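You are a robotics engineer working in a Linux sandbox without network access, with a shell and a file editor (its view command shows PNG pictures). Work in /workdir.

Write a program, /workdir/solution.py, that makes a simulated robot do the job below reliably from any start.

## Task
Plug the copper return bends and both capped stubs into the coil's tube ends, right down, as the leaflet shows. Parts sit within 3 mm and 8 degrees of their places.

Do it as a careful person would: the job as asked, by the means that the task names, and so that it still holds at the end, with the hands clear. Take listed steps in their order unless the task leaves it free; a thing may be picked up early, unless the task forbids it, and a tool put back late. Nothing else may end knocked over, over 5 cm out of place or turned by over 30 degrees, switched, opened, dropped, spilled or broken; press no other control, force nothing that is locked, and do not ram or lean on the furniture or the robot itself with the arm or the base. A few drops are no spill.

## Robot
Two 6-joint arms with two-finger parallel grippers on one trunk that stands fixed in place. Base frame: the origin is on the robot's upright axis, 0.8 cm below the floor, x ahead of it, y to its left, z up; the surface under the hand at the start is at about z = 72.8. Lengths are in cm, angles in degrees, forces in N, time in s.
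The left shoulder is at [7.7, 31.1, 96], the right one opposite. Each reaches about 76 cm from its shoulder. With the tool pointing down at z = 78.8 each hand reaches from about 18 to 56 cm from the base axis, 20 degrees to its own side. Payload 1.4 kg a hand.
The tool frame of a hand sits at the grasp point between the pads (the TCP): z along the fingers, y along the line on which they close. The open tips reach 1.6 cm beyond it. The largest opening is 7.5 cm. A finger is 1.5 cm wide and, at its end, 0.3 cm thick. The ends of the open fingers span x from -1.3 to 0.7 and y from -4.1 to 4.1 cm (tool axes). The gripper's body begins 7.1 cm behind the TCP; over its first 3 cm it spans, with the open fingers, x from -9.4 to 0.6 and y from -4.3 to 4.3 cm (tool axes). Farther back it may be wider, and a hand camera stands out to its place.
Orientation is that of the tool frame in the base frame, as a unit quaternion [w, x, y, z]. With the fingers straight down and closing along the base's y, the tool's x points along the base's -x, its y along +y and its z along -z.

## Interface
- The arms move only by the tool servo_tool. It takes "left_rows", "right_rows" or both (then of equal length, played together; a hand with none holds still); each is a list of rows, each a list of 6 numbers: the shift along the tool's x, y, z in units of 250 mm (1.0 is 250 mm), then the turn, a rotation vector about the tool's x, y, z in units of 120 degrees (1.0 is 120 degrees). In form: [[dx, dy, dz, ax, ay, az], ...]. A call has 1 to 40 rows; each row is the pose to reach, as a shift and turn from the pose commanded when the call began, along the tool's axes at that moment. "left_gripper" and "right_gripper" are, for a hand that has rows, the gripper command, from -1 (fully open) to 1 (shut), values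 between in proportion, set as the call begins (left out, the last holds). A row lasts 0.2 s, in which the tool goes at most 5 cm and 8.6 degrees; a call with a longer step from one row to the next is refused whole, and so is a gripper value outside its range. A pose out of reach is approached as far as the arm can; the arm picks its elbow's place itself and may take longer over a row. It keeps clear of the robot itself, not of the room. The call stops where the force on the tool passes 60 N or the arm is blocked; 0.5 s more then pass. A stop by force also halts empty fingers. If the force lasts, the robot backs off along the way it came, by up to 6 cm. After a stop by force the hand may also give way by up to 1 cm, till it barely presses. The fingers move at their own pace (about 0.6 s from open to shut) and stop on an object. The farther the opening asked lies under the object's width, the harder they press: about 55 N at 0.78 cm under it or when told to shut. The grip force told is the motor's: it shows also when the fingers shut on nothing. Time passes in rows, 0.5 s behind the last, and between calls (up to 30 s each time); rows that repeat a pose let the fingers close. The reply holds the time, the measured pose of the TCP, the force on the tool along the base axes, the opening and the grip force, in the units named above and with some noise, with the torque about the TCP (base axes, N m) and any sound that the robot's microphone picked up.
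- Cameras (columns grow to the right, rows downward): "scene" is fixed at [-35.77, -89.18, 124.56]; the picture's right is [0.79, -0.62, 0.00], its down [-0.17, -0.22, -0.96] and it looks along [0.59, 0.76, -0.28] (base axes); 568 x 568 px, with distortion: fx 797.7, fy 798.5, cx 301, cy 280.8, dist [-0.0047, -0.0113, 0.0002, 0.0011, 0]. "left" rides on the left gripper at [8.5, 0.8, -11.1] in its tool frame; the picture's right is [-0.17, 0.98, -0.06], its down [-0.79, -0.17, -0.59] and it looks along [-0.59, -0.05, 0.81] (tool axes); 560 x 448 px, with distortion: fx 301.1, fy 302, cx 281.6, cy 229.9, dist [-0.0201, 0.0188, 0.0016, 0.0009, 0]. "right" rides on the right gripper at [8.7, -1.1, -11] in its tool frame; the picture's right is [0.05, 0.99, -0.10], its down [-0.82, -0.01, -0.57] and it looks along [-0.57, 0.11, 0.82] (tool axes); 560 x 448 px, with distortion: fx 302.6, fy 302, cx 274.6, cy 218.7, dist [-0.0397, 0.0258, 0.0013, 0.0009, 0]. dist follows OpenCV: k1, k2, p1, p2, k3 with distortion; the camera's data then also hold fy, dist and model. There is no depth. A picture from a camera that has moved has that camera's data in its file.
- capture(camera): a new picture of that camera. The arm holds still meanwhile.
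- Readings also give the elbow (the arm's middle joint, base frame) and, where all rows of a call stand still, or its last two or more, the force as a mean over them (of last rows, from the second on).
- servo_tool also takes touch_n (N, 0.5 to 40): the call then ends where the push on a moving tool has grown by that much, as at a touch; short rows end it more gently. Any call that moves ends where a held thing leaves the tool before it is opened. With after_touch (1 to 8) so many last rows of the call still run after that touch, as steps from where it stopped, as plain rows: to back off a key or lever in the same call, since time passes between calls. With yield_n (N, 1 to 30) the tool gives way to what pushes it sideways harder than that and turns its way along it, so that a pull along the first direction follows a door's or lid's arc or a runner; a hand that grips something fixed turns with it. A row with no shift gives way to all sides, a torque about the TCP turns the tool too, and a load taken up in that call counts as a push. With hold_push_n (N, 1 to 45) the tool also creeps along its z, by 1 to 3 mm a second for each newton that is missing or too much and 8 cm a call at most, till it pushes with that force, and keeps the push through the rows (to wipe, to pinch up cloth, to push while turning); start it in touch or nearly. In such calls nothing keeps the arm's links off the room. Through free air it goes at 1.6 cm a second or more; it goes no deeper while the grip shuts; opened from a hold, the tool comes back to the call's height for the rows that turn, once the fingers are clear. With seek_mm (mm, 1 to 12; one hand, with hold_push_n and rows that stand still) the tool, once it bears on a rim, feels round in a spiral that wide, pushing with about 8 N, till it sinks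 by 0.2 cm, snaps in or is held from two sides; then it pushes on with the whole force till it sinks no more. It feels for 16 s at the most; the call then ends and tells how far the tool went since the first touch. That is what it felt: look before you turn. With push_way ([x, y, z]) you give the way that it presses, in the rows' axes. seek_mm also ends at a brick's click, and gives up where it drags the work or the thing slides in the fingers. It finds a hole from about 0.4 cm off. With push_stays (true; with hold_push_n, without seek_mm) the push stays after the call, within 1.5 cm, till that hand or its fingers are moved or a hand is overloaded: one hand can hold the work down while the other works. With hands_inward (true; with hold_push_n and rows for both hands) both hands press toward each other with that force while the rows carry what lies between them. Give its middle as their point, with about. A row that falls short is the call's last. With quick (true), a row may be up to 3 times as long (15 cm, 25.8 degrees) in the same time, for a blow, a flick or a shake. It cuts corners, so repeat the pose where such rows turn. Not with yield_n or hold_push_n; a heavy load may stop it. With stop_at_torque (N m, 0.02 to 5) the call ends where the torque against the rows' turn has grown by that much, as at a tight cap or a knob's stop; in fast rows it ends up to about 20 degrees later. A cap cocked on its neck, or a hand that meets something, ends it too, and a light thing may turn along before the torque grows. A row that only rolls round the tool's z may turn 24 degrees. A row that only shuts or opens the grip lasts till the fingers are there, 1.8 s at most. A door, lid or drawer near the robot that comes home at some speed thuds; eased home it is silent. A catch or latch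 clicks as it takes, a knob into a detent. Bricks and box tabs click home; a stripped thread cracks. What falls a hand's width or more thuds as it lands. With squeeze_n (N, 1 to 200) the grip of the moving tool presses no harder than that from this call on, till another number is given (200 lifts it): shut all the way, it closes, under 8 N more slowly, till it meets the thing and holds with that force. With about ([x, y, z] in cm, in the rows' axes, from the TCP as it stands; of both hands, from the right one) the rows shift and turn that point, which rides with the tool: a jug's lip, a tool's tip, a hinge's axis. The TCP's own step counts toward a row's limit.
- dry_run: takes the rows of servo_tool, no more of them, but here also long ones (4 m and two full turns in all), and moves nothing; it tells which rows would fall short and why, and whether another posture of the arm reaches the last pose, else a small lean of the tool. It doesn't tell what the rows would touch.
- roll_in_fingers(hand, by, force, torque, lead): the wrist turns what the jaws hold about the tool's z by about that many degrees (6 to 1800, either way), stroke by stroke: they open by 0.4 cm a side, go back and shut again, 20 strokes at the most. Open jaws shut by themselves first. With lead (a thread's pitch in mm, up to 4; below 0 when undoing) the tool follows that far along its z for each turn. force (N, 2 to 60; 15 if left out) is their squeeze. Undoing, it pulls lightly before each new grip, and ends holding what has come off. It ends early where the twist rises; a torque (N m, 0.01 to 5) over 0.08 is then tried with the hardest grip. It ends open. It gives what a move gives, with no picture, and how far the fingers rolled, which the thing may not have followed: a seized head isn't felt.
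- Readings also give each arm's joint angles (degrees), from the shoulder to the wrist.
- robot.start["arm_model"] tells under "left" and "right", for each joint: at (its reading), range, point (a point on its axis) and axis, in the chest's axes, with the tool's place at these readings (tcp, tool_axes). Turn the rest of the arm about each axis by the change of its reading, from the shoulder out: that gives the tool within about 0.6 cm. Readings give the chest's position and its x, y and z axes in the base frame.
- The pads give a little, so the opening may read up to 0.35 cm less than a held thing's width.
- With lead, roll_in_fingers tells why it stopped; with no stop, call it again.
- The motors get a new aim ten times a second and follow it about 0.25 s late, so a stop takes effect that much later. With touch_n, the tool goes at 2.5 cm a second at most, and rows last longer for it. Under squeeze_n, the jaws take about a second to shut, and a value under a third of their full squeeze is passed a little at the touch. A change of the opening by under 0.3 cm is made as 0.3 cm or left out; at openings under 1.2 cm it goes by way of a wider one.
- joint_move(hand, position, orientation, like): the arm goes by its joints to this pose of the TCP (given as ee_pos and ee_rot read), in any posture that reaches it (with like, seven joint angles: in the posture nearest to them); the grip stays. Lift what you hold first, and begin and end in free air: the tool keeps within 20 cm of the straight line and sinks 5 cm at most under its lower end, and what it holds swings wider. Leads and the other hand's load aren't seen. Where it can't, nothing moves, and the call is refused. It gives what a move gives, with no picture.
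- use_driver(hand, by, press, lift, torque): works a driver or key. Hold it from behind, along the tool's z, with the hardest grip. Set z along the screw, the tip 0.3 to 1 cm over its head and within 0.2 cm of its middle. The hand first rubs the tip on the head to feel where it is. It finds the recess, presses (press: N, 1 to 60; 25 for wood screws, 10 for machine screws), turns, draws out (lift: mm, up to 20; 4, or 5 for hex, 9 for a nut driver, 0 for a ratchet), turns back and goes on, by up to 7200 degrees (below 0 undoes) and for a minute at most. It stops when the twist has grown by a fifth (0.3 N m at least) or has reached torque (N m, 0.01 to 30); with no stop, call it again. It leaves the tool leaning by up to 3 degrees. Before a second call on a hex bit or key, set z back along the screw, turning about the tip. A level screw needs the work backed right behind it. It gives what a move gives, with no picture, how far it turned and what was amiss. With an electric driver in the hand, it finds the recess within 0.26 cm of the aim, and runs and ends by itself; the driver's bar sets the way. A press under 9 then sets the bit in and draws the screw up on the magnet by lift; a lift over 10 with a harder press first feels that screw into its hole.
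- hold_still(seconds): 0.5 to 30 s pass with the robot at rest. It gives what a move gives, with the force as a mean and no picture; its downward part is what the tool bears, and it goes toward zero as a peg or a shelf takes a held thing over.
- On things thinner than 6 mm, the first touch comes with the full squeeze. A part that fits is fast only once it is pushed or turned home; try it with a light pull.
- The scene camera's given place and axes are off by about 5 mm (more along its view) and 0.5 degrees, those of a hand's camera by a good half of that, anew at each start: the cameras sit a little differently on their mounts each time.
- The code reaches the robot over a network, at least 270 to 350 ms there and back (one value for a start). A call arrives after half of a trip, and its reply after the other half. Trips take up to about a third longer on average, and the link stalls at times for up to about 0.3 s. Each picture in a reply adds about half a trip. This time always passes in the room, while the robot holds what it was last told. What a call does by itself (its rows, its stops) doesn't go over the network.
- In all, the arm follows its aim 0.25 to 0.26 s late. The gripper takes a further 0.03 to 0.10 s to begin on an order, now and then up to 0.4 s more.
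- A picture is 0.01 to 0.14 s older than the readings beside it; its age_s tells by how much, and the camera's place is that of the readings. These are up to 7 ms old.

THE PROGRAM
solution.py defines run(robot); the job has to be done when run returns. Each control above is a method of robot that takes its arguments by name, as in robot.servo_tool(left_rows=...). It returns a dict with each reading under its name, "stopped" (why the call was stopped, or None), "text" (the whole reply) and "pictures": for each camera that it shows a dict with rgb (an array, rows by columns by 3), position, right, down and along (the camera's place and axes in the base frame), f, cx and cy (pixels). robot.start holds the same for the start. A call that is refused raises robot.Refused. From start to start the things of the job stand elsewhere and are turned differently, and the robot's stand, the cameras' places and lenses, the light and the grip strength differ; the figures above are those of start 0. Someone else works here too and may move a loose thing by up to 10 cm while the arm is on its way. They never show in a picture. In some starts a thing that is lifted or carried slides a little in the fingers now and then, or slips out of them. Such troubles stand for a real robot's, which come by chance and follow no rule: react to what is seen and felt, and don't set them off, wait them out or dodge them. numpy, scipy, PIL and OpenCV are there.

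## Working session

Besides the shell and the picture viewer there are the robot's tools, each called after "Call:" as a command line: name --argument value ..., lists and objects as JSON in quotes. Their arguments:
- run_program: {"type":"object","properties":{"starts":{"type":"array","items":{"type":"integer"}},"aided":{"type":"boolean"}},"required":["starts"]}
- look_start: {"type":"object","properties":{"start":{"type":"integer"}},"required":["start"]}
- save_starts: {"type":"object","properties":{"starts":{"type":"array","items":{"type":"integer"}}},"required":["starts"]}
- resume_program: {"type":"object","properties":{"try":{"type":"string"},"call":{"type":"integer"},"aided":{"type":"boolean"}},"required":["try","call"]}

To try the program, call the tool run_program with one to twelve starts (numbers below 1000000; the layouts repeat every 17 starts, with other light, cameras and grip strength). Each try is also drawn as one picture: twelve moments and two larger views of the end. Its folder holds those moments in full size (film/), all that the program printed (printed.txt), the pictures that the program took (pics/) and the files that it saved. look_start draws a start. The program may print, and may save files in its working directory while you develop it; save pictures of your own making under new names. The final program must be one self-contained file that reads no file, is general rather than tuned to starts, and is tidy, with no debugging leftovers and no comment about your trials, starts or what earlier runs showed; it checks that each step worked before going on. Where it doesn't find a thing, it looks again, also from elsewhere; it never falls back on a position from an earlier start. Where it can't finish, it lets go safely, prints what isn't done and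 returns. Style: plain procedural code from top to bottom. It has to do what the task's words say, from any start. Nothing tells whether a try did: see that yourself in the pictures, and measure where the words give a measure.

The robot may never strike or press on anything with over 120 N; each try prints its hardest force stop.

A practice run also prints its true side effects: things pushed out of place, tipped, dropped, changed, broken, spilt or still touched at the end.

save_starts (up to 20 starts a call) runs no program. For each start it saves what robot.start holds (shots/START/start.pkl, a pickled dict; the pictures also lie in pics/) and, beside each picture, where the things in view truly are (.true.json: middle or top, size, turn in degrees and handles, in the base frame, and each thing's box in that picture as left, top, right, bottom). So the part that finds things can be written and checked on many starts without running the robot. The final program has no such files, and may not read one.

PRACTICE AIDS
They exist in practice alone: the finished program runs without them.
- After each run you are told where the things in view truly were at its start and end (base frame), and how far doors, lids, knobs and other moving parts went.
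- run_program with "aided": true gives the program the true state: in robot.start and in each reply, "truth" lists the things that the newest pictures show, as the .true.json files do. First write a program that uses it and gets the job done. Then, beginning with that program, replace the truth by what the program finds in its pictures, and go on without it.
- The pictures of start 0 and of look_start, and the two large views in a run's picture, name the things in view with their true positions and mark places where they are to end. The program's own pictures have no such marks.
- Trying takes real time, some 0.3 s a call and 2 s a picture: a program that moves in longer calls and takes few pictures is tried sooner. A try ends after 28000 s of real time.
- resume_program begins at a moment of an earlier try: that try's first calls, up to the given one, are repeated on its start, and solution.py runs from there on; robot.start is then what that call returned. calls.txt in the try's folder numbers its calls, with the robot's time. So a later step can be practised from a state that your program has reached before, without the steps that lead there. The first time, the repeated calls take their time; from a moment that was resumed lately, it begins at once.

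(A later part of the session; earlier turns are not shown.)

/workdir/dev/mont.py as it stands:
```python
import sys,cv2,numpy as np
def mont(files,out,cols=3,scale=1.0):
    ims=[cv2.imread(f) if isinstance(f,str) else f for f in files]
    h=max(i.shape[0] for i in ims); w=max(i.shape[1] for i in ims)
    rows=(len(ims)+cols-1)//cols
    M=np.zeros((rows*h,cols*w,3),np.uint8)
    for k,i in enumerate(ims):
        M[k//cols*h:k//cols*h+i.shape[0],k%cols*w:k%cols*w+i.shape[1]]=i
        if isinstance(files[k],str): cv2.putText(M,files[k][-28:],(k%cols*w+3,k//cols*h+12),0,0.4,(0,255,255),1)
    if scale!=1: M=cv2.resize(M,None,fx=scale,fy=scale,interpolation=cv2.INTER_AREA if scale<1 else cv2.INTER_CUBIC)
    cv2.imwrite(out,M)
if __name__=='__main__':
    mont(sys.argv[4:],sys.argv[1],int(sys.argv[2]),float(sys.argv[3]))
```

```bash
cd /workdir; ls runs/003_start1 runs/003_start1/pics | head -70 | tr '\n' ' '; head -90 runs/003_start1/printed.txt | cut -c1-230; head -5 runs/003_start1/calls.txt | cut -c1-200
```

```text
runs/003_start1: calls.txt film film.png log.pkl pics printed.txt solution.py  runs/003_start1/pics: 000_left.json 000_left.png 000_right.json 000_right.png 000_scene.json 000_scene.png 002_left.json 002_left.png 004_right.json 004_right.png 007_right.json 007_right.png 009_right.json 009_right.png 011_right.json 011_right.png 014_right.json 014_right.png 016_right.json 016_right.png 018_right.json 018_right.png 021_right.json 021_right.png 022_scene.json 022_scene.png 027_left.json 027_left.png 029_left.json 029_left.png 031_left.json 031_left.png 034_left.json 034_left.png 036_left.json 036_left.png 038_left.json 038_left.png 039_scene.json 039_scene.png 041_left.json 041_left.png 042_scene.json 042_scene.png 044_left.json 044_left.png 045_scene.json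 045_scene.png  left t 2.3 p [25.11 39.78 99.77] err [-0.89 -0.22 -0.23] rot [0.1 2.1 2.5] F [-1.7, -0.5, -1.6] op 7.5 0.1 q [-22.4, -2.0, 0.0, 102.9, 80.9, 90.9, -19.9] None
time: 2.3
left_ee_pos: [25.11, 39.78, 99.77]
left_ee_rot: [-0.018, -0.022, 1.0, 0.001]
left_force: [-1.7, -0.5, -1.6]
left_moment: [-0.03, 0.04, 0.06]
left_opening: 7.5
left_finger_force: 0.1
left_joint angles: [-22.4, -2.0, 0.0, 102.9, 80.9, 90.9, -19.9]
left_elbow: [6.99, 30.4, 122.41]
right_ee_pos: [32.94, -25.96, 101.01]
right_ee_rot: [0.002, -0.002, 1.0, 0.0]
right_force: [0.5, -0.7, 0.0]
right_moment: [0.02, 0.01, 0.0]
right_opening: 7.5
right_finger_force: 0.1
right_joint angles: [7.4, 9.8, 0.0, 87.0, 83.0, 90.0, 7.2]
right_elbow: [12.4, -29.2, 122.0]
left joints allow a turn about the tool's z of: [100.0, -150.0]
chest position: [0.0, 0.01, 96.01]
chest axes: [[1.0, 0.0, 0.0], [0.0, 1.0, -0.0001], [0.0, 0.0001, 1.0]]
dict_keys(['stopped', 'text', 'time', 'left_ee_pos', 'left_ee_rot', 'left_force', 'left_moment', 'left_opening', 'left_finger_force', 'left_joint angles', 'left_elbow', 'right_ee_pos', 'right_ee_rot', 'right_force', 'right_moment'
taken
dict_keys(['stopped', 'text', 'taken', 'truth', 'pictures'])
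 right t 4.6 p [ 39.76 -11.9  107.95] err [-0.94 -0.1  -0.05] rot [0.3 2.2 1.9] F [-3.2, -2.2, -3.2] op 7.5 0.1 q [30.9, 14.2, 0.0, 66.6, 74.3, 102.8, 26.3] None
 right t 6.8 p [ 52.89 -23.96 106.39] err [ 0.19 -0.16  0.39] rot [-0.4 -1.3 -1.8] F [-5.1, -0.8, -3.9] op 7.5 0.1 q [8.5, 31.6, 0.0, 47.0, 70.5, 95.7, 8.7] None
 right t 8.7 p [ 53.64 -12.59 106.85] err [ 0.94 -0.79  0.85] rot [ 2.1 -3.5  2. ] F [-2.1, -1.1, -1.2] op 7.5 0.0 q [21.6, 47.9, 0.0, 17.5, 82.1, 99.0, 17.5] None
 right t 10.2 p [ 53.65 -12.44 107.03] err [  0.95 -12.64   1.03] rot [ 2.1 -4.   1. ] F [-1.1, -0.7, -0.5] op 7.5 0.0 q [21.9, 48.5, 0.0, 15.9, 82.9, 99.8, 18.4] None
 right t 12.1 p [ 46.55 -13.41  94.86] err [ -1.15 -13.61  -1.14] rot [-1.1  3.9  0.9] F [2.8, 1.0, -0.1] op 7.5 0.0 q [24.3, 23.8, 0.0, 83.7, 48.6, 100.8, 20.9] None
 right t 14.0 p [ 47.46 -25.56  95.26] err [ -0.24 -13.76  -0.74] rot [-0.8  1.4 -2.3] F [3.6, 0.3, 1.4] op 7.5 0.1 q [7.4, 15.7, 0.0, 94.7, 41.4, 95.3, 8.2] None
 right t 16.1 p [ 47.14 -39.41  93.46] err [ -0.56 -13.61   0.46] rot [-0.6 -0.3 -2.2] F [-1.4, 0.2, 0.8] op 7.5 0.0 q [-13.9, 15.9, 0.0, 99.1, 35.1, 84.6, -10.5] None
 right t 17.8 p [ 50.84 -40.09  86.01] err [ -1.86 -13.29  -0.99] rot [ 0.3  2.3 -0.9] F [-3.8, -0.3, -0.5] op 7.5 0.1 q [-13.9, 30.6, 0.0, 94.8, 27.6, 83.7, -11.4] None
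 right t 20.8 p [ 33.26 -38.93  98.6 ] err [  0.26 -12.93  -1.4 ] rot [ 1.1 -0.9 -0.2] F [-1.1, 1.2, -0.8] op 7.5 0.0 q [-16.4, 12.0, 0.0, 89.9, 77.6, 88.7, -16.2] None
 right t 22.2 p [ 29.81 -48.91  99.5 ] err [ -0.19 -12.91  -0.5 ] rot [ 0.  -1.4 -1.5] F [-3.5, 1.7, -1.1] op 7.5 0.1 q [-34.4, 14.0, 0.0, 85.2, 79.7, 89.2, -32.9] None
 left t 24.2 p [ 38.6   23.63 101.18] err [-15.4   20.83  -1.82] rot [ 0.  -1.1 -1.3] F [-3.5, 0.7, -1.5] op 7.5 0.0 q [10.0, 23.1, 0.0, 69.2, 86.5, 90.2, 8.8] None
 left t 26.1 p [35.73 31.37 92.85] err [-16.27  20.57  -2.15] rot [0.2 3.2 1.6] F [4.1, 0.1, -0.2] op 7.5 0.0 q [-2.3, 19.1, 0.0, 94.6, 69.5, 90.4, -0.7] None
 left t 27.8 p [36.06 33.46 89.07] err [-15.94  20.66  -0.93] rot [0.3 0.2 0.8] F [-0.4, -0.3, 0.7] op 7.5 0.1 q [-5.6, 19.3, 0.0, 102.5, 58.3, 90.4, -4.8] None
 left t 29.3 p [32.61 33.37 86.8 ] err [-16.39  20.57  -2.2 ] rot [0.1 3.1 0.3] F [2.0, -0.2, -0.1] op 7.5 0.1 q [-6.0, 16.9, 0.0, 112.1, 54.2, 90.4, -5.6] None
 left t 31.1 p [32.82 23.95 86.88] err [-16.18  21.15  -2.12] rot [ 0.5  1.3 -2.1] F [-1.3, -0.2, -0.2] op 7.5 0.0 q [11.4, 16.4, 0.0, 112.0, 52.9, 90.1, 9.2] None
 left t 33.0 p [33.59 13.56 87.26] err [-15.41  20.76  -1.74] rot [-0.8 -1.4 -1.9] F [-2.4, 0.4, -1.2] op 7.5 0.2 q [27.4, 21.9, 0.0, 103.0, 53.5, 89.9, 25.5] None
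 left t 35.7 p [33.03 13.73 89.07] err [-15.97  20.93  -2.93] rot [ 0.3  1.1 -0.6] F [-1.1, 0.5, -1.6] op 1.22 0.1 q [27.4, 21.8, 0.0, 99.3, 60.1, 89.9, 26.8] None
 left t 38.7 p [33.   13.64 89.06] err [-16.    20.84  -2.94] rot [ 0.5  1.  -0.7] F [-0.5, 0.2, -1.8] op 0.0 39.8 q [27.5, 21.8, 0.0, 99.3, 60.0, 89.9, 26.8] None
 left t 41.0 p [33.29 23.33 89.91] err [-15.71  20.53  -2.09] rot [0.3 1.  1.8] F [3.7, -0.6, 0.4] op 0.0 39.6 q [11.8, 14.9, 0.0, 106.5, 59.7, 90.2, 13.6] None
 left t 42.0 p [33.39 23.5  89.86] err [-15.81  20.7   -2.14] rot [0.3 0.9 0.6] F [2.2, -0.2, 1.1] op 0.0 39.6 q [11.5, 14.9, 0.0, 106.5, 59.5, 90.2, 12.2] None
 left t 43.1 p [33.39 23.49 89.85] err [-16.01  20.69  -2.15] rot [0.3 0.9 0.6] F [0.3, -0.5, -0.3] op 0.0 40.2 q [11.6, 15.0, 0.0, 106.5, 59.5, 90.2, 12.2] None
 left t 44.1 p [33.39 23.49 89.85] err [-16.21  20.69  -2.15] rot [0.3 0.9 0.6] F [-0.1, 0.2, -0.2] op 0.0 40.0 q [11.6, 15.0, 0.0, 106.5, 59.5, 90.2, 12.2] None
 left t 45.1 p [33.4  23.51 89.85] err [-16.4   20.71  -2.15] rot [0.3 0.9 0.6] F [-1.4, 0.0, -0.9] op 0.0 40.3 q [11.5, 15.0, 0.0, 106.5, 59.5, 90.2, 12.1] None
 left t 46.1 p [33.67 23.48 90.03] err [-16.33  20.68  -1.97] rot [0.3 0.5 0.6] F [-2.9, 0.7, 0.3] op 0.0 40.1 q [11.5, 15.0, 0.0, 106.0, 59.5, 90.2, 12.1] None
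 left t 47.2 p [33.9  23.45 90.18] err [-16.3   20.65  -1.82] rot [0.2 0.1 0.5] F [-2.9, -0.2, -1.2] op 0.0 39.6 q [11.5, 15.0, 0.0, 105.5, 59.5, 90.2, 11.9] None
 left t 48.2 p [34.03 23.42 90.23] err [-15.97  20.62  -1.77] rot [ 0.1 -0.1  0.5] F [-0.4, 0.3, 0.3] op 0.0 40.1 q [11.5, 15.0, 0.0, 105.3, 59.5, 90.1, 11.9] None
 left t 49.3 p [34.02 23.41 90.24] err [-15.78  20.61  -1.76] rot [ 0.1 -0.2  0.5] F [0.0, -0.1, 0.4] op 0.0 40.2 q [11.5, 15.0, 0.0, 105.4, 59.5, 90.1, 11.9] None
 left t 50.3 p [34.02 23.39 90.24] err [-15.58  20.59  -1.76] rot [ 0.1 -0.2  0.5] F [1.4, 1.0, 0.7] op 0.0 40.1 q [11.5, 15.0, 0.0, 105.4, 59.5, 90.1, 11.9] None
 left t 51.3 p [33.9  23.4  90.18] err [-15.5   20.6   -1.82] rot [0.1 0.  0.5] F [1.0, -0.6, 0.8] op 0.0 39.8 q [11.6, 15.0, 0.0, 105.5, 59.5, 90.1, 11.9] None
 left t 52.3 p [33.7  23.45 90.05] err [-15.5   20.65  -1.95] rot [0.2 0.3 0.5] F [2.2, -0.8, 1.0] op 0.0 40.1 q [11.5, 15.0, 0.0, 106.0, 59.5, 90.1, 11.9] None
 left t 53.4 p [33.33 23.51 89.83] err [-15.67  20.71  -2.17] rot [0.2 1.  0.5] F [3.3, -1.0, 0.6] op 0.0 40.0 q [11.6, 14.9, 0.0, 106.6, 59.5, 90.1, 11.9] None
 left t 54.4 p [33.07 23.54 89.72] err [-15.73  20.74  -2.28] rot [0.3 1.3 0.3] F [2.7, -1.2, 0.8] op 0.0 40.1 q [11.6, 14.8, 0.0, 107.2, 59.4, 90.1, 11.9] None
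 left t 55.4 p [33.01 23.54 89.87] err [-15.59  20.74  -2.13] rot [0.3 1.  0.3] F [3.4, -0.9, -0.2] op 0.0 39.8 q [11.7, 14.3, 0.0, 107.5, 59.3, 90.1, 12.0] None
 left t 56.4 p [32.82 23.55 89.87] err [-15.58  20.75  -2.13] rot [0.3 1.1 0.2] F [3.6, -1.0, 0.6] op 0.0 40.0 q [11.7, 13.9, 0.0, 107.9, 59.3, 90.1, 12.0] None
 left t 57.5 p [32.53 23.62 89.87] err [-15.67  20.82  -2.13] rot [0.3 1.3 0.2] F [3.3, -0.7, 0.5] op 0.0 39.8 q [11.7, 13.5, 0.0, 108.5, 59.3, 90.1, 12.0] None
 left t 58.5 p [32.54 23.63 89.87] err [-15.86  20.83  -2.13] rot [0.3 1.3 0.2] F [2.2, -0.8, 0.2] op 0.0 40.2 q [11.7, 13.5, 0.0, 108.5, 59.3, 90.1, 12.0] None
 left t 59.5 p [32.55 23.67 89.86] err [-16.05  20.87  -2.14] rot [0.3 1.1 0.3] F [1.0, -1.3, -0.3] op 0.0 40.1 q [11.6, 13.5, 0.0, 108.4, 59.3, 90.1, 11.9] None
 left t 60.5 p [32.59 23.67 89.83] err [-16.21  20.87  -2.17] rot [0.3 1.1 0.3] F [-0.2, 0.1, -0.7] op 0.0 39.6 q [11.5, 13.6, 0.0, 108.4, 59.3, 90.1, 11.9] None
 left t 61.5 p [32.58 23.65 89.83] err [-16.42  20.85  -2.17] rot [0.3 1.1 0.3] F [-1.5, -0.2, -0.7] op 0.0 39.4 q [11.6, 13.6, 0.0, 108.4, 59.3, 90.1, 11.9] None
 left t 62.6 p [32.6  23.7  89.83] err [-16.4   20.7   -2.17] rot [0.3 1.1 0.5] F [-1.8, 0.5, -1.8] op 0.0 39.6 q [11.5, 13.6, 0.0, 108.4, 59.3, 90.1, 11.9] None
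 left t 63.6 p [32.64 23.84 89.87] err [-16.36  20.64  -2.13] rot [0.3 1.1 0.5] F [-1.0, -0.4, -1.2] op 0.0 40.6 q [11.2, 13.6, 0.0, 108.4, 59.3, 90.1, 11.7] None
 left t 64.6 p [32.67 24.1  89.84] err [-16.33  20.7   -2.16] rot [0.3 1.1 0.5] F [-1.1, -0.8, -1.4] op 0.0 40.1 q [10.8, 13.6, 0.0, 108.4, 59.3, 90.2, 11.2] None
 left t 65.6 p [32.69 24.25 89.84] err [-16.31  20.65  -2.16] rot [0.3 1.1 0.3] F [-0.6, -0.1, -0.9] op 0.0 40.0 q [10.5, 13.6, 0.0, 108.4, 59.3, 90.2, 10.9] None
 left t 66.6 p [32.72 24.42 89.84] err [-16.28  20.62  -2.16] rot [0.3 1.1 0.3] F [-1.9, -0.2, -0.6] op 0.0 39.7 q [10.2, 13.6, 0.0, 108.4, 59.3, 90.2, 10.6] None
 left t 67.7 p [32.75 24.58 89.84] err [-16.25  20.58  -2.16] rot [0.3 1.1 0.3] F [-1.2, -0.7, -0.8] op 0.0 40.2 q [9.9, 13.6, 0.0, 108.4, 59.3, 90.2, 10.3] None
 left t 68.7 p [32.75 24.57 89.83] err [-16.25  20.77  -2.17] rot [0.3 1.1 0.3] F [-1.3, 0.2, -0.9] op 0.0 39.7 q [9.9, 13.6, 0.0, 108.4, 59.3, 90.2, 10.3] None
 left t 69.7 p [32.73 24.47 89.84] err [-16.27  20.87  -2.16] rot [0.3 1.1 0.2] F [-0.5, 0.9, -0.3] op 0.0 39.9 q [10.1, 13.6, 0.0, 108.4, 59.3, 90.2, 10.3] None
 left t 70.7 p [32.72 24.42 89.84] err [-16.28  21.02  -2.16] rot [0.3 1.1 0.1] F [-0.5, 0.1, -1.0] op 0.0 40.3 q [10.2, 13.6, 0.0, 108.4, 59.3, 90.2, 10.4] None
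 left t 71.7 p [32.67 24.26 89.86] err [-16.33  21.06  -2.14] rot [ 0.5  1.3 -0.2] F [-1.1, 0.7, -1.0] op 0.0 40.1 q [10.6, 13.6, 0.0, 108.4, 59.3, 90.1, 10.4] None
 left t 72.7 p [32.64 24.09 89.85] err [-16.36  21.09  -2.15] rot [ 0.3  1.1 -0.5] F [-1.6, 0.5, -1.3] op 0.0 39.5 q [10.9, 13.6, 0.0, 108.4, 59.3, 90.1, 10.5] None
 left t 73.7 p [32.61 23.88 89.85] err [-16.39  21.08  -2.15] rot [ 0.5  1.1 -0.5] F [-1.9, 1.8, -1.2] op 0.0 39.8 q [11.3, 13.6, 0.0, 108.4, 59.3, 90.1, 10.8] None
 left t 74.8 p [32.65 23.69 89.88] err [-16.35  21.09  -2.12] rot [ 0.3  1.1 -0.5] F [-1.2, 1.2, 0.0] op 0.0 39.8 q [11.6, 13.6, 0.0, 108.3, 59.3, 90.1, 11.1] None
 left t 75.8 p [32.63 23.51 89.91] err [-16.37  21.11  -2.09] rot [ 0.3  1.1 -0.3] F [-2.5, 0.9, -1.2] op 0.0 39.7 q [11.9, 13.6, 0.0, 108.2, 59.3, 90.1, 11.5] None
 left t 76.8 p [32.77 23.36 90.  ] err [-16.23  21.16  -2.  ] rot [ 0.3  0.8 -0.5] F [-2.3, 1.1, -0.3] op 0.0 40.2 q [12.1, 13.6, 0.0, 107.9, 59.3, 90.1, 11.7] None
 left t 77.8 p [32.78 23.11 90.05] err [-16.22  21.11  -1.95] rot [ 0.3  0.7 -0.5] F [-3.0, 0.8, -0.5] op 0.0 39.7 q [12.6, 13.6, 0.0, 107.8, 59.3, 90.1, 12.1] None
 left t 78.8 p [32.78 23.12 90.05] err [-16.22  20.92  -1.95] rot [ 0.3  0.7 -0.3] F [-1.6, 1.2, -0.1] op 0.0 39.4 q [12.6, 13.6, 0.0, 107.8, 59.3, 90.1, 12.2] None
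 left t 79.9 p [32.83 23.21 90.04] err [-16.17  20.81  -1.96] rot [ 0.3  0.7 -0.2] F [-1.2, -0.3, -0.2] op 0.0 39.8 q [12.3, 13.6, 0.0, 107.8, 59.3, 90.1, 12.1] None
 left t 80.9 p [32.84 23.26 90.04] err [-16.16  20.66  -1.96] rot [ 0.3  0.6 -0.2] F [-1.5, 0.5, 0.4] op 0.0 39.7 q [12.3, 13.6, 0.0, 107.8, 59.3, 90.1, 12.1] None
 left t 81.9 p [32.86 23.4  90.03] err [-16.14  20.6   -1.97] rot [0.3 0.6 0.1] F [-1.3, -0.2, 0.1] op 0.0 39.9 q [12.0, 13.6, 0.0, 107.8, 59.3, 90.1, 12.1] None
 left t 82.9 p [32.86 23.44 90.04] err [-16.14  20.64  -2.16] rot [0.3 0.7 0.2] F [-0.6, 0.4, -0.7] op 0.0 39.9 q [11.9, 13.6, 0.0, 107.8, 59.3, 90.1, 12.1] None
 left t 83.9 p [32.85 23.48 90.06] err [-16.15  20.68  -2.34] rot [0.3 0.7 0.2] F [-1.7, -0.6, -1.3] op 0.0 39.8 q [11.8, 13.6, 0.0, 107.8, 59.4, 90.1, 12.0] None
 left t 84.9 p [32.89 23.47 90.11] err [-16.11  20.67  -2.49] rot [0.3 0.6 0.2] F [-1.3, 0.3, -1.5] op 0.0 39.5 q [11.8, 13.6, 0.0, 107.7, 59.5, 90.1, 12.1] None
 left t 86.0 p [33.06 23.44 90.24] err [-15.94  20.64  -2.56] rot [0.2 0.3 0.2] F [-1.4, 0.0, -0.8] op 0.0 40.1 q [11.8, 13.5, 0.0, 107.3, 59.5, 90.1, 12.0] None
 left t 87.0 p [33.   23.45 90.37] err [-16.    20.65  -2.63] rot [0.2 0.5 0.2] F [-1.1, 0.4, -1.9] op 0.0 39.7 q [11.8, 13.5, 0.0, 107.1, 59.9, 90.1, 12.1] None
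 left t 88.0 p [33.11 23.44 90.58] err [-15.89  20.64  -2.62] rot [0.2 0.3 0.2] F [-1.4, -0.1, -1.4] op 0.0 39.6 q [11.8, 13.5, 0.0, 106.6, 60.4, 90.1, 12.0] None
 left t 89.1 p [33.1  23.44 90.58] err [-15.9   20.64  -2.42] rot [0.2 0.5 0.2] F [-0.6, -0.4, -0.7] op 0.0 40.0 q [11.8, 13.5, 0.0, 106.6, 60.4, 90.1, 12.1] None
1 2.3 s servo_tool
2 2.6 s capture
3 4.6 s servo_tool
4 4.9 s capture
5 6.8 s servo_tool
```

View /workdir/runs/003_start1/film.png

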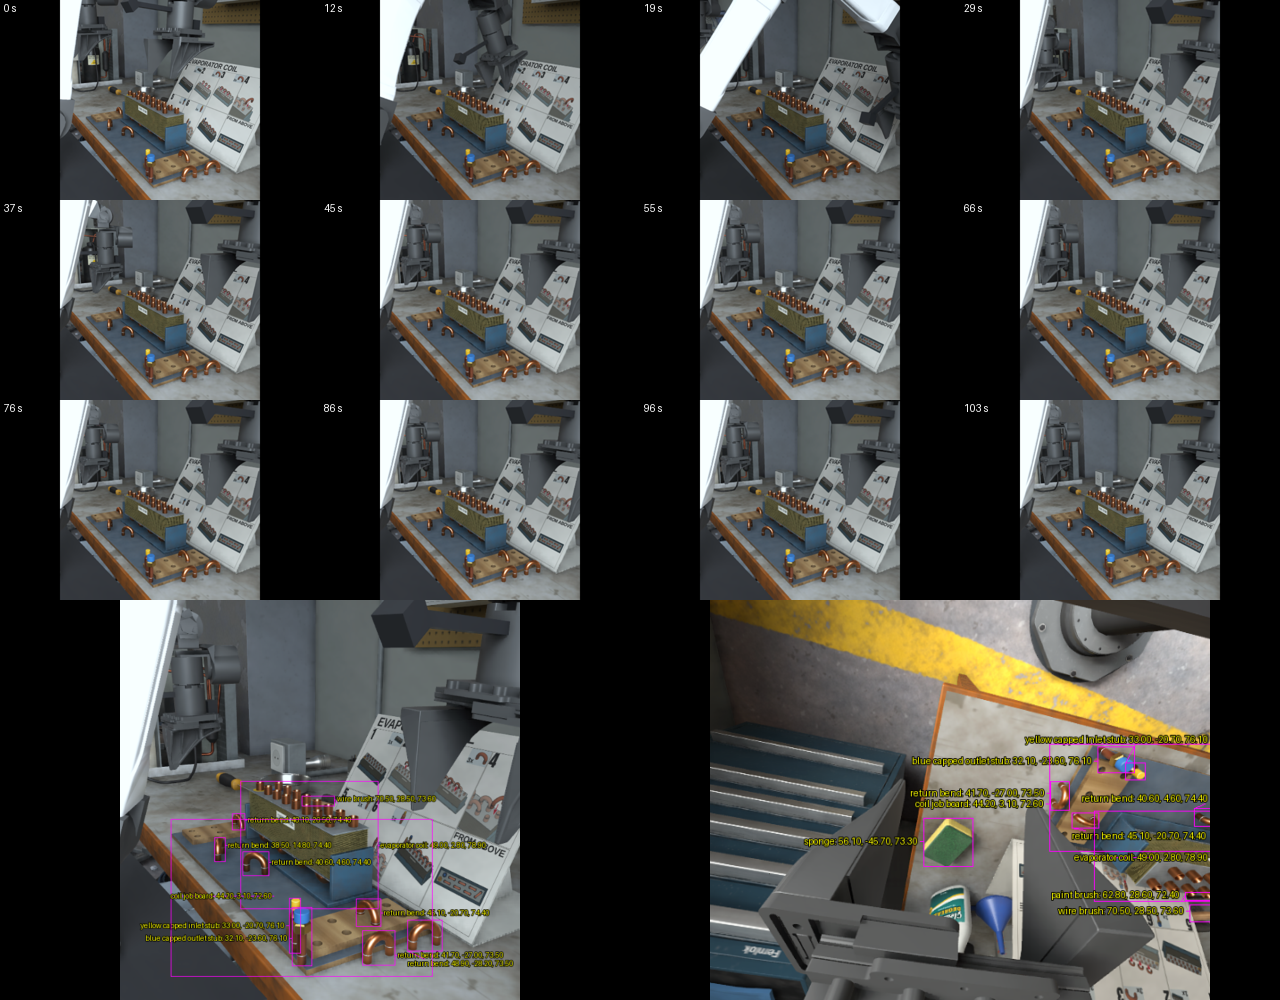

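```bash
cd /workdir; python3 - <<'E'
import sys,cv2,pickle
sys.path.insert(0,'dev')
from mont import mont
mont([cv2.imread(f'runs/003_start1/pics/{n:03d}_right.png')[::-1,::-1] for n in (4,7,9,14,16,18)],'v/a.png',3,1.2)
L=pickle.load(open('runs/003_start1/log.pkl','rb'))
import numpy as np
for i,(n,k,r,c,t) in enumerate(L[:40]):
    extra=[l for l in r['text'].split('\n') if not l.startswith(('left_','right_','time','chest'))]
    print(i,n,round(t,2),extra, [x for x in r if not x.startswith(('left_','right_','time','chest'))] if i in(1,9) else '')
print(np.mean([l[4] for l in L[50:]]))
E
```

```text
0 start 0 [] 
1 servo_tool 1.62 ["left joints allow a turn about the tool's z of: [100.0, -150.0]"] ['stopped', 'text', "left joints allow a turn about the tool's z of", 'truth', 'pictures']
2 capture 0.78 ['taken'] 
3 servo_tool 1.18 ["right joints allow a turn about the tool's z of: [90.0, -150.0]"] 
4 capture 0.7 ['taken'] 
5 servo_tool 1.39 ["right joints allow a turn about the tool's z of: [110.0, -130.0]"] 
6 capture 0.95 ['taken'] 
7 servo_tool 0.92 ['right hand out of reach, approached as far as the arm can: row 3 (row 3: joint 4 at its end (1 is at the shoulder); short by 1.7 cm and 0.0 degrees)', "right joints allow a turn about the tool's z of: [100.0, -10.0]"] 
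8 capture 0.66 ['taken'] 
9 servo_tool 0.76 ["right hand out of reach, approached as far as the arm can: row 1 (row 1: the arm can't take that pose from this posture; short by 3.6 cm and 0.0 degrees)", "right joints allow a turn about the tool's z of: [100.0, 0.0]"] ['stopped', 'text', 'right hand out of reach, approached as far as the arm can', "right joints allow a turn about the tool's z of", 'truth', 'pictures']
10 capture 0.84 ['taken'] 
11 servo_tool 0.98 ["right joints allow a turn about the tool's z of: [90.0, -140.0]"] 
12 capture 1.01 ['taken'] 
13 servo_tool 0.97 ["right joints allow a turn about the tool's z of: [110.0, -130.0]"] 
14 capture 0.75 ['taken'] 
15 servo_tool 1.09 ["right joints allow a turn about the tool's z of: [130.0, -110.0]"] 
16 capture 0.87 ['taken'] 
17 servo_tool 0.78 ["right joints allow a turn about the tool's z of: [130.0, -110.0]"] 
18 capture 1.06 ['taken'] 
19 capture 1.05 ['taken'] 
20 servo_tool 1.41 ["right joints allow a turn about the tool's z of: [140.0, -100.0]"] 
21 servo_tool 0.8 ["right joints allow a turn about the tool's z of: [160.0, -80.0]"] 
22 servo_tool 1.44 ['left hand out of reach, approached as far as the arm can: row 6 (row 6: joint 4 at its end (1 is at the shoulder); short by 2.7 cm and 0.0 degrees)', "left joints allow a turn about the tool's z of: [130.0, -110.0]"] 
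23 capture 0.92 ['taken'] 
24 servo_tool 0.94 ["left joints allow a turn about the tool's z of: [120.0, -120.0]"] 
25 capture 0.87 ['taken'] 
26 servo_tool 0.85 ["left joints allow a turn about the tool's z of: [110.0, -130.0]"] 
27 capture 0.8 ['taken'] 
28 servo_tool 0.68 ["left joints allow a turn about the tool's z of: [110.0, -130.0]"] 
29 capture 1.04 ['taken'] 
30 servo_tool 0.97 ["left joints allow a turn about the tool's z of: [130.0, -110.0]"] 
31 capture 0.87 ['taken'] 
32 servo_tool 0.94 ["left joints allow a turn about the tool's z of: [150.0, -90.0]"] 
33 capture 0.86 ['taken'] 
34 capture 0.96 ['taken'] 
35 servo_tool 1.11 ["left joints allow a turn about the tool's z of: [150.0, -90.0]"] 
36 capture 0.87 ['taken'] 
37 capture 1.08 ['taken'] 
38 servo_tool 1.25 ["left joints allow a turn about the tool's z of: [150.0, -90.0]"] 
39 capture 0.75 ['taken'] 
0.6985956797232995
```

View /workdir/v/a.png

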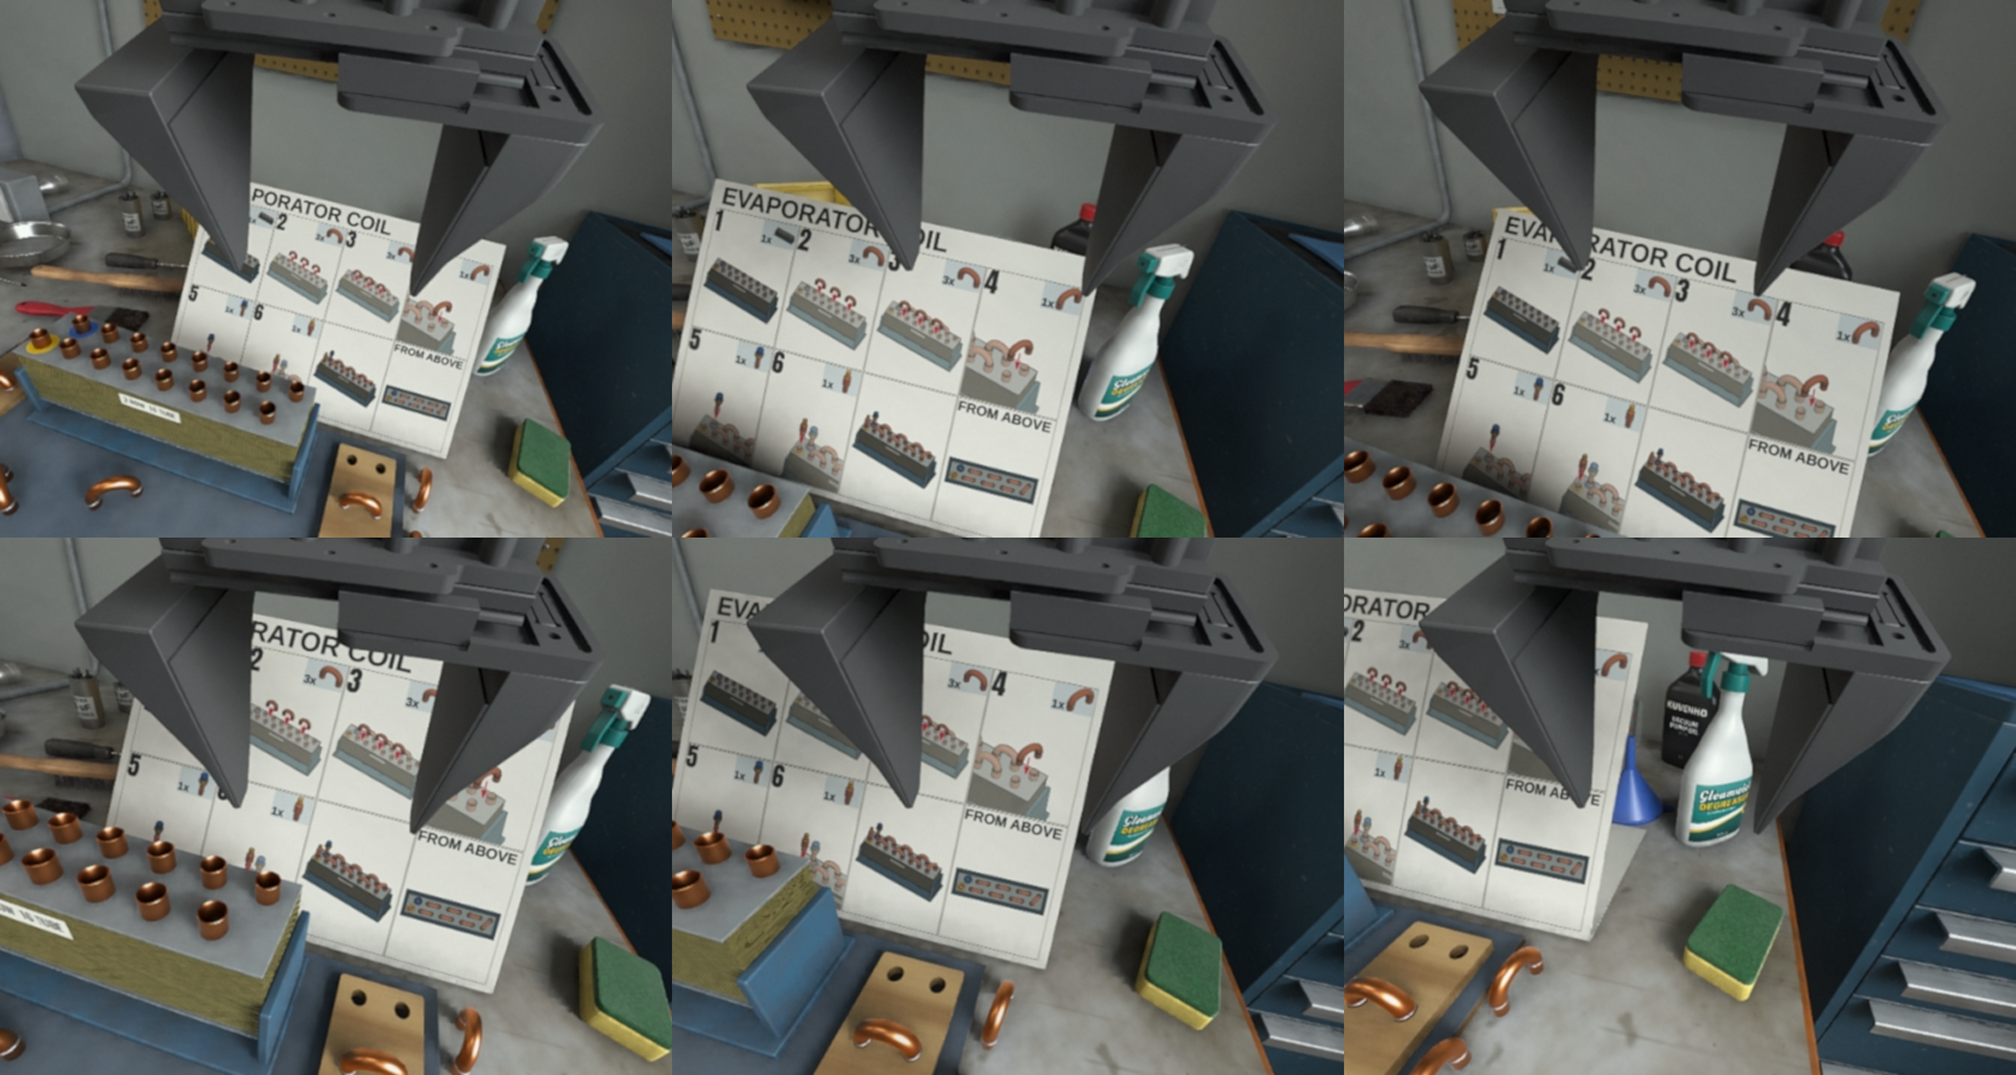

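Call:
save_starts --starts '[17,18,19,20,21,22,23,24,25,26,27,28,29,30,31,32,33,35,52,69]'

```text
shots/17: start.pkl, pics/000_scene.true.json, pics/000_right.true.json, pics/000_left.true.json
shots/18: start.pkl, pics/000_scene.true.json, pics/000_right.true.json, pics/000_left.true.json
shots/19: start.pkl, pics/000_scene.true.json, pics/000_right.true.json, pics/000_left.true.json
shots/20: start.pkl, pics/000_scene.true.json, pics/000_right.true.json, pics/000_left.true.json
shots/21: start.pkl, pics/000_scene.true.json, pics/000_right.true.json, pics/000_left.true.json
shots/22: start.pkl, pics/000_scene.true.json, pics/000_right.true.json, pics/000_left.true.json
shots/23: start.pkl, pics/000_scene.true.json, pics/000_right.true.json, pics/000_left.true.json
shots/24: start.pkl, pics/000_scene.true.json, pics/000_right.true.json, pics/000_left.true.json
shots/25: start.pkl, pics/000_scene.true.json, pics/000_right.true.json, pics/000_left.true.json
shots/26: start.pkl, pics/000_scene.true.json, pics/000_right.true.json, pics/000_left.true.json
shots/27: start.pkl, pics/000_scene.true.json, pics/000_right.true.json, pics/000_left.true.json
shots/28: start.pkl, pics/000_scene.true.json, pics/000_right.true.json, pics/000_left.true.json
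shots/29: start.pkl, pics/000_scene.true.json, pics/000_right.true.json, pics/000_left.true.json
shots/30: start.pkl, pics/000_scene.true.json, pics/000_right.true.json, pics/000_left.true.json
shots/31: start.pkl, pics/000_scene.true.json, pics/000_right.true.json, pics/000_left.true.json
shots/32: start.pkl, pics/000_scene.true.json, pics/000_right.true.json, pics/000_left.true.json
shots/33: start.pkl, pics/000_scene.true.json, pics/000_right.true.json, pics/000_left.true.json
shots/35: start.pkl, pics/000_scene.true.json, pics/000_right.true.json, pics/000_left.true.json
shots/52: start.pkl, pics/000_scene.true.json, pics/000_right.true.json, pics/000_left.true.json
shots/69: start.pkl, pics/000_scene.true.json, pics/000_right.true.json, pics/000_left.true.json
```

```bash
cd /workdir; cat > dev/sum.py <<'E'
import json,glob,pickle,sys,os,numpy as np
for s in sorted(int(x) for x in os.listdir('shots')):
    if s<int(sys.argv[1]): continue
    d=json.load(open(f'shots/{s}/pics/000_scene.true.json'))
    o=f'{s}({s%17}): '
    for t in d['things']:
        c=t['centre']
        if t['name']=='return bend': o+=f"b({c[0]:.0f},{c[1]:.0f},{t['yaw']:.0f}{',T%d'%t['tilt'] if t['tilt'] else ''}) "
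        elif 'stub' in t['name']: o+=f"{t['name'][0].upper()}({c[0]:.0f},{c[1]:.0f}{',T%d'%t['tilt'] if t['tilt'] else ''}) "
        elif 'evap' in t['name']: o+=f"C({c[0]:.0f},{c[1]:.0f},{t['yaw']:.0f},L{t['size'][0]}) "
    print(o)
E
python3 dev/sum.py 17
```

```text
17(0): b(35,28,83) b(42,33,-10) b(44,27,83) b(49,27,84) b(30,-25,-165) b(39,-18,83) b(43,-19,83) Y(30,-15) B(29,-20) C(44,4,-97,L32.7) 
18(1): b(41,5,-58) b(38,15,54) b(48,26,86) b(53,26,86) b(42,-27,-2) b(45,-21,86) b(49,-28,166) Y(33,-21) B(32,-24) C(49,3,-94,L33.6) 
19(2): b(38,27,95) b(42,27,95) b(47,28,95) b(52,28,95) b(44,-24,24) b(43,-29,-47) b(56,-18,95) Y(42,-12) B(39,-22) 
20(3): b(30,31,12) b(35,37,96) b(40,37,96) b(46,43,-49,T14) b(41,-18,-11,T91) b(44,-10,96) b(49,-9,96) Y(32,-4) B(34,-15) C(44,14,-84,L33.4) 
21(4): b(45,29,-68) b(48,36,91) b(54,36,91) b(61,37,-87) b(50,-13,91) b(54,-13,91) b(61,-20,78) Y(40,-14) B(44,-17) 
22(5): b(41,30,75) b(45,30,-59) b(52,39,94) b(56,39,94) b(52,-15,-84) b(55,-7,94) b(61,-14,137) Y(43,-7) B(44,-13) C(56,16,-86,L32.9) 
23(6): b(39,16,85) b(40,22,-6) b(48,27,-41,T91) b(53,22,93,T14) b(40,-32,85) b(45,-33,85) b(50,-33,85) Y(36,-30) B(33,-37) C(50,-9,-95,L34.6) 
24(7): b(40,15,-42) b(44,22,90) b(48,29,16) b(55,29,-26) b(44,-25,90) b(49,-25,90) b(54,-25,90) Y(36,-21) B(39,-28) C(51,-2,-90,L33.8) 
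25(8): b(38,15,-117) b(42,28,87) b(36,35,-164) b(52,27,87) b(40,-18,87) b(44,-19,87) b(50,-26,-90,T14) Y(31,-13) B(31,-26) C(48,4,-93,L32.7) 
26(9): b(45,8,91) b(53,20,84) b(58,20,84) b(62,19,84) b(48,-26,84) b(52,-32,-52,T14) b(57,-27,84) Y(41,-21) B(40,-32) 
27(10): b(28,11,-113,T14) b(35,11,-100) b(43,23,84) b(47,22,84) b(31,-16,-102) b(32,-32,-6,T91) b(38,-34,-46,T91) Y(24,-16) B(26,-21) C(43,-1,-96,L34.2) 
28(11): b(50,9,81) b(53,24,84) b(58,24,84) b(62,23,84) b(49,-19,165) b(51,-32,17,T91) b(57,-25,84) Y(43,-16) B(38,-23) 
29(12): b(35,11,144) b(42,17,-94) b(46,16,86) b(51,16,86) b(38,-30,86) b(40,-37,-83,T13) b(48,-38,5,T91) Y(32,-24) B(30,-37) C(47,-7,-94,L33.2) 
30(13): b(45,13,114) b(51,38,-70,T91) b(60,28,161) b(46,-25,85) b(53,-30,177) b(56,-26,85) Y(39,-20) B(41,-27) 
31(14): b(31,25,53,T14) b(37,40,95) b(42,40,95) b(40,48,-5) b(38,2,49) b(46,-13,3) b(50,-5,95) Y(34,-6) B(36,-14) C(46,18,-85,L32.4) 
32(15): b(36,2,-98) b(43,15,83) b(48,14,83) b(53,14,83) b(37,-32,83) b(42,-38,157) b(47,-34,83) Y(34,-25) B(30,-39) C(48,-10,-97,L33.8) 
33(16): b(42,8,114) b(50,20,84) b(55,20,84) b(45,-26,84) b(52,-34,176) b(55,-27,84) Y(42,-19) B(38,-23) 
35(1): b(41,5,-58) b(38,15,54) b(48,26,86) b(53,26,86) b(42,-27,-2) b(45,-21,86) b(49,-28,166) Y(33,-21) B(32,-24) C(49,3,-94,L33.6) 
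52(1): b(41,5,-58) b(38,15,54) b(48,26,86) b(53,26,86) b(42,-27,-2) b(45,-21,86) b(49,-28,166) Y(33,-21) B(32,-24) C(49,3,-94,L33.6) 
69(1): b(41,5,-58) b(38,15,54) b(48,26,86) b(53,26,86) b(42,-27,-2) b(45,-21,86) b(49,-28,166) Y(33,-21) B(32,-24) C(49,3,-94,L33.6) 
```

```bash
cd /workdir; cat > dev/kin.py <<'E'
import numpy as np, cv2
from scipy.spatial.transform import Rotation as Rot
JI=[0,1,3,4,5,6]
def rv(v): return cv2.Rodrigues(np.asarray(v,float))[0]
def lg(R): return Rot.from_matrix(R).as_rotvec()
def Rz(d): return rv([0,0,np.radians(d)])
def Ry(d): return rv([0,np.radians(d),0])
def Rx(d): return rv([np.radians(d),0,0])
DOWN=np.diag([-1.,1,-1])
def TT(R,p):
    T=np.eye(4);T[:3,:3]=R;T[:3,3]=p;return T
inv=np.linalg.inv
def ortho(M):
    u,_,v=np.linalg.svd(M);return u@v
def pose(r,h):
    q=r[h+'_ee_rot']; return TT(Rot.from_quat([q[1],q[2],q[3],q[0]]).as_matrix(),r[h+'_ee_pos'])
def campose(p): return TT(ortho(np.c_[p['right'],p['down'],p['along']]),p['position'])
def model(st,h):
    m=st['arm_model'][h];C=ortho(np.array(st['chest axes']).T);c=np.array(st['chest position'])
    ax=np.array(m['axis'])[JI]@C.T;ax/=np.linalg.norm(ax,axis=1)[:,None]
    return dict(at=np.radians(m['at'])[JI],rng=np.radians(m['range'])[JI],ax=ax,pt=np.array(m['point'])[JI]@C.T+c,T=TT(C@ortho(np.array(m['tool_axes']).T),C@m['tcp']+c))
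def fk(m,q):
    R=np.eye(3);p=np.zeros(3);A=[];P=[]
    for a,o,d in zip(m['ax'],m['pt'],q-m['at']):
        A.append(R@a);P.append(R@o+p);R=R@rv(a*d);p=P[-1]-R@o
    T=TT(R,p)@m['T'];A=np.array(A);P=np.array(P)
    return T,np.r_[np.cross(A,T[:3,3]-P).T,A.T],P
def err(A,B): return np.r_[A[:3,3]-B[:3,3],lg(A[:3,:3]@B[:3,:3].T)]
W=np.array([1,1,1,20,20,20.])
def ik(m,T,q,margin=0.03):
    q=q.copy()
    for i in range(60):
        F,J,_=fk(m,q);e=err(T,F)*W
        if np.linalg.norm(e)<1e-3: return q,True
        J=J*W[:,None];d=np.linalg.solve(J.T@J+0.05*np.eye(6),J.T@e)
        q=np.clip(q+d*min(1,0.4/np.abs(d).max()),m['rng'][:,0]+margin,m['rng'][:,1]-margin)
    return q,False
def qread(r,h): return np.radians(r[h+'_joint angles'])[JI]
E
cat > dev/t1.py <<'E'
import pickle,sys
from kin import *
np.set_printoptions(precision=2,suppress=True,linewidth=200)
L=pickle.load(open('runs/003_start1/log.pkl','rb'))
st=L[0][2];M={h:model(st,h) for h in('left','right')}
for i,(n,k,r,c,t) in enumerate(L[:36]):
    if n=='servo_tool':
        h='left' if 'left_rows' in k else 'right'
        e=err(fk(M[h],qread(r,h))[0],pose(r,h)); print(i,h,e[:3],np.degrees(e[3:]),r['chest position'],r['chest axes'][0])
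m=M['left']
for z in (75,88,92):
  for yaw in (0,90):
    o=[]
    for tilt in (-45,-30,-15,0,10,20,30,40,50,60):
        ok=[x for x in range(10,80) if ik(m,TT(Ry(-tilt)@Rz(yaw)@DOWN,[6+x,30,z]),np.radians([0,40,70,50,90,yaw]))[1]]
        o.append((tilt,min(ok),max(ok)) if ok else None)
    print(z,yaw,o)
print(np.degrees(ik(m,TT(Ry(-30)@DOWN,[6+58,30,88]),np.radians([0,40,70,50,90,0]))[0]))
import os
for s in range(0,34,2):
    st=pickle.load(open(f'shots/{s}/start.pkl','rb'))
    for h in('left',):
        C=inv(pose(st,h))@campose(st['pictures'][h]);print(s,C[:3,3],C[:3,2],C[:3,0],st['pictures'][h]['f'],st['pictures'][h]['rgb'].shape,st['chest position'])
E
PYTHONPATH=dev python3 dev/t1.py
```

```text
Traceback (most recent call last):
  File "/workdir/dev/t1.py", line 2, in <module>
    from kin import *
  File "/workdir/dev/kin.py", line 1, in <module>
    import numpy as np, cv2
ModuleNotFoundError: No module named 'cv2'
```

```bash
cd /workdir; echo $PYTHONPATH; python3 dev/t1.py; which gcc g++ cc; python3 -c "import matplotlib" ; free -g; df -h /workdir
```

```text
1 left [-0.01 -0.    0.02] [ 0.07 -0.06 -0.04] [0.0, 0.01, 96.01] [1.0, 0.0, 0.0]
3 right [-0.02  0.01  0.02] [ 0.   -0.04 -0.01] [0.0, -0.0, 96.01] [1.0, 0.0, 0.0]
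5 right [ 0.01 -0.03 -0.01] [-0.04 -0.04 -0.13] [0.0, -0.0, 96.01] [1.0, 0.0, 0.0]
7 right [ 0.02  0.07 -0.01] [ 0.03 -0.    0.04] [0.0, -0.0, 96.01] [1.0, 0.0, -0.0001]
9 right [-0.02  0.01 -0.  ] [-0.08  0.06  0.11] [0.0, -0.0, 96.01] [1.0, 0.0, 0.0]
11 right [0.03 0.   0.03] [ 0.15  0.04 -0.04] [0.0, -0.0, 96.01] [1.0, 0.0, 0.0]
13 right [0.03 0.03 0.02] [ 0.06 -0.03  0.01] [0.0, -0.01, 96.01] [1.0, 0.0, 0.0]
15 right [0.01 0.02 0.04] [-0.02 -0.05  0.05] [0.0, -0.0, 96.01] [1.0, 0.0, 0.0]
17 right [-0.   -0.01  0.06] [ 0.02 -0.02 -0.04] [0.0, -0.0, 96.01] [1.0, 0.0, 0.0]
20 right [ 0.02  0.02 -0.04] [-0.04  0.07  0.03] [0.0, -0.0, 96.01] [1.0, 0.0, 0.0]
21 right [-0.03  0.02  0.  ] [ 0.05  0.02 -0.01] [0.0, -0.0, 96.01] [1.0, 0.0, 0.0]
22 left [ 0.02 -0.01  0.  ] [-0.   -0.07  0.06] [0.0, -0.0, 96.01] [1.0, -0.0001, 0.0]
24 left [-0.01 -0.01  0.01] [ 0.08  0.01 -0.02] [0.0, -0.0, 96.01] [1.0, 0.0, 0.0]
26 left [ 0.03 -0.02  0.03] [ 0.04 -0.09 -0.  ] [0.0, -0.0, 96.01] [1.0, 0.0, 0.0]
28 left [-0.04 -0.03 -0.03] [-0.04  0.13  0.04] [0.0, -0.0, 96.01] [1.0, 0.0, 0.0]
30 left [-0.01 -0.04  0.02] [-0.13  0.01 -0.14] [0.0, -0.0, 96.01] [1.0, 0.0, 0.0]
32 left [-0.01 -0.03  0.02] [-0.   -0.01  0.04] [0.0, -0.0, 96.01] [1.0, 0.0, 0.0]
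35 left [-0.04  0.01 -0.  ] [ 0.11 -0.03 -0.03] [0.0, -0.0, 96.01] [1.0, 0.0, 0.0]
75 0 [(-45, 10, 27), (-30, 10, 35), (-15, 10, 42), (0, 10, 49), (10, 11, 53), (20, 15, 57), (30, 20, 61), (40, 24, 65), (50, 27, 69), (60, 34, 71)]
75 90 [(-45, 10, 29), (-30, 10, 38), (-15, 10, 46), (0, 10, 53), (10, 15, 57), (20, 19, 61), (30, 23, 65), (40, 26, 68), (50, 30, 71), (60, 10, 73)]
88 0 [(-45, 10, 19), (-30, 10, 27), (-15, 10, 37), (0, 10, 46), (10, 10, 50), (20, 10, 55), (30, 10, 59), (40, 11, 63), (50, 15, 68), (60, 26, 71)]
88 90 [(-45, 10, 17), (-30, 10, 29), (-15, 10, 40), (0, 10, 50), (10, 10, 55), (20, 10, 59), (30, 10, 63), (40, 10, 67), (50, 10, 71), (60, 10, 74)]
92 0 [(-45, 10, 12), (-30, 10, 22), (-15, 10, 33), (0, 10, 43), (10, 10, 49), (20, 10, 53), (30, 10, 58), (40, 10, 62), (50, 13, 67), (60, 18, 70)]
92 90 [None, (-30, 10, 20), (-15, 10, 36), (0, 10, 47), (10, 10, 53), (20, 10, 58), (30, 10, 62), (40, 10, 66), (50, 12, 70), (60, 13, 73)]
[ 0.   58.92 41.7  49.37 90.01  0.  ]
0 [  8.55   0.81 -11.15] [-0.59 -0.05  0.81] [-0.17  0.98 -0.06] 301.1 (448, 560, 3) [0.0, 0.0, 96.0]
2 [  8.82   1.11 -10.95] [-0.64 -0.01  0.77] [-0.13  0.99 -0.09] 320.0 (448, 560, 3) [-0.01, -0.01, 96.01]
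4 [  8.47   0.26 -10.91] [-0.61 -0.11  0.79] [-0.17  0.99  0.01] 326.0 (448, 560, 3) [0.01, -0.0, 96.0]
6 [  7.71   1.24 -10.56] [-0.61 -0.02  0.79] [-0.08  1.   -0.03] 272.3 (448, 560, 3) [-0.0, 0.02, 96.0]
8 [  7.88   0.15 -10.67] [-0.55  0.01  0.83] [-0.    1.   -0.01] 319.2 (448, 560, 3) [-0.01, -0.01, 96.01]
10 [  8.06   1.12 -10.55] [-0.61 -0.11  0.79] [-0.13  0.99  0.04] 303.9 (448, 560, 3) [0.0, 0.0, 95.99]
12 [  7.97   0.79 -10.71] [-0.54 -0.09  0.84] [-0.19  0.98 -0.02] 310.6 (448, 560, 3) [0.02, 0.01, 96.0]
14 [  8.05   1.04 -11.08] [-0.64 -0.08  0.77] [-0.11  0.99  0.01] 273.7 (448, 560, 3) [0.02, -0.02, 95.98]
16 [  7.98   0.5  -10.62] [-0.55 -0.08  0.83] [-0.1   0.99  0.02] 270.2 (448, 560, 3) [0.01, -0.01, 96.0]
18 [  8.05   1.37 -10.98] [-0.55 -0.02  0.84] [-0.02  1.    0.02] 330.2 (448, 560, 3) [-0.01, 0.0, 95.99]
20 [  8.3    0.65 -10.85] [-0.58 -0.11  0.81] [-0.09  0.99  0.07] 275.4 (448, 560, 3) [0.01, -0.02, 96.0]
22 [  8.16   1.01 -10.67] [-0.63 -0.06  0.77] [-0.14  0.99 -0.03] 258.4 (448, 560, 3) [-0.01, 0.02, 95.98]
24 [  8.26   0.51 -11.14] [-0.59 -0.13  0.8 ] [-0.06  0.99  0.11] 266.1 (448, 560, 3) [-0.01, 0.01, 95.99]
26 [  8.49   0.62 -10.77] [-0.56 -0.08  0.83] [-0.09  1.    0.03] 309.7 (448, 560, 3) [-0.01, 0.01, 96.0]
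28 [  8.41   0.55 -10.7 ] [-0.65 -0.03  0.76] [-0.02  1.    0.02] 262.3 (448, 560, 3) [0.0, 0.01, 96.0]
30 [  7.96   0.22 -10.69] [-0.58 -0.1   0.81] [-0.08  0.99  0.06] 316.2 (448, 560, 3) [0.0, 0.01, 95.99]
32 [  8.45   1.2  -10.89] [-0.66 -0.09  0.75] [-0.14  0.99 -0.01] 320.9 (448, 560, 3) [0.0, -0.01, 96.0]
               total        used        free      shared  buff/cache   available
Mem:               3           0           3           0           0           3
Swap:              0           0           0
Filesystem      Size  Used Avail Use% Mounted on
/dev/vda        252G  1.6G   80G   2% /which: no gcc in (/usr/local/sbin:/usr/local/bin:/usr/sbin:/usr/bin:/sbin:/bin)
which: no g++ in (/usr/local/sbin:/usr/local/bin:/usr/sbin:/usr/bin:/sbin:/bin)
which: no cc in (/usr/local/sbin:/usr/local/bin:/usr/sbin:/usr/bin:/sbin:/bin)
Traceback (most recent call last):
  File "<string>", line 1, in <module>
    import matplotlib
ModuleNotFoundError: No module named 'matplotlib'
```

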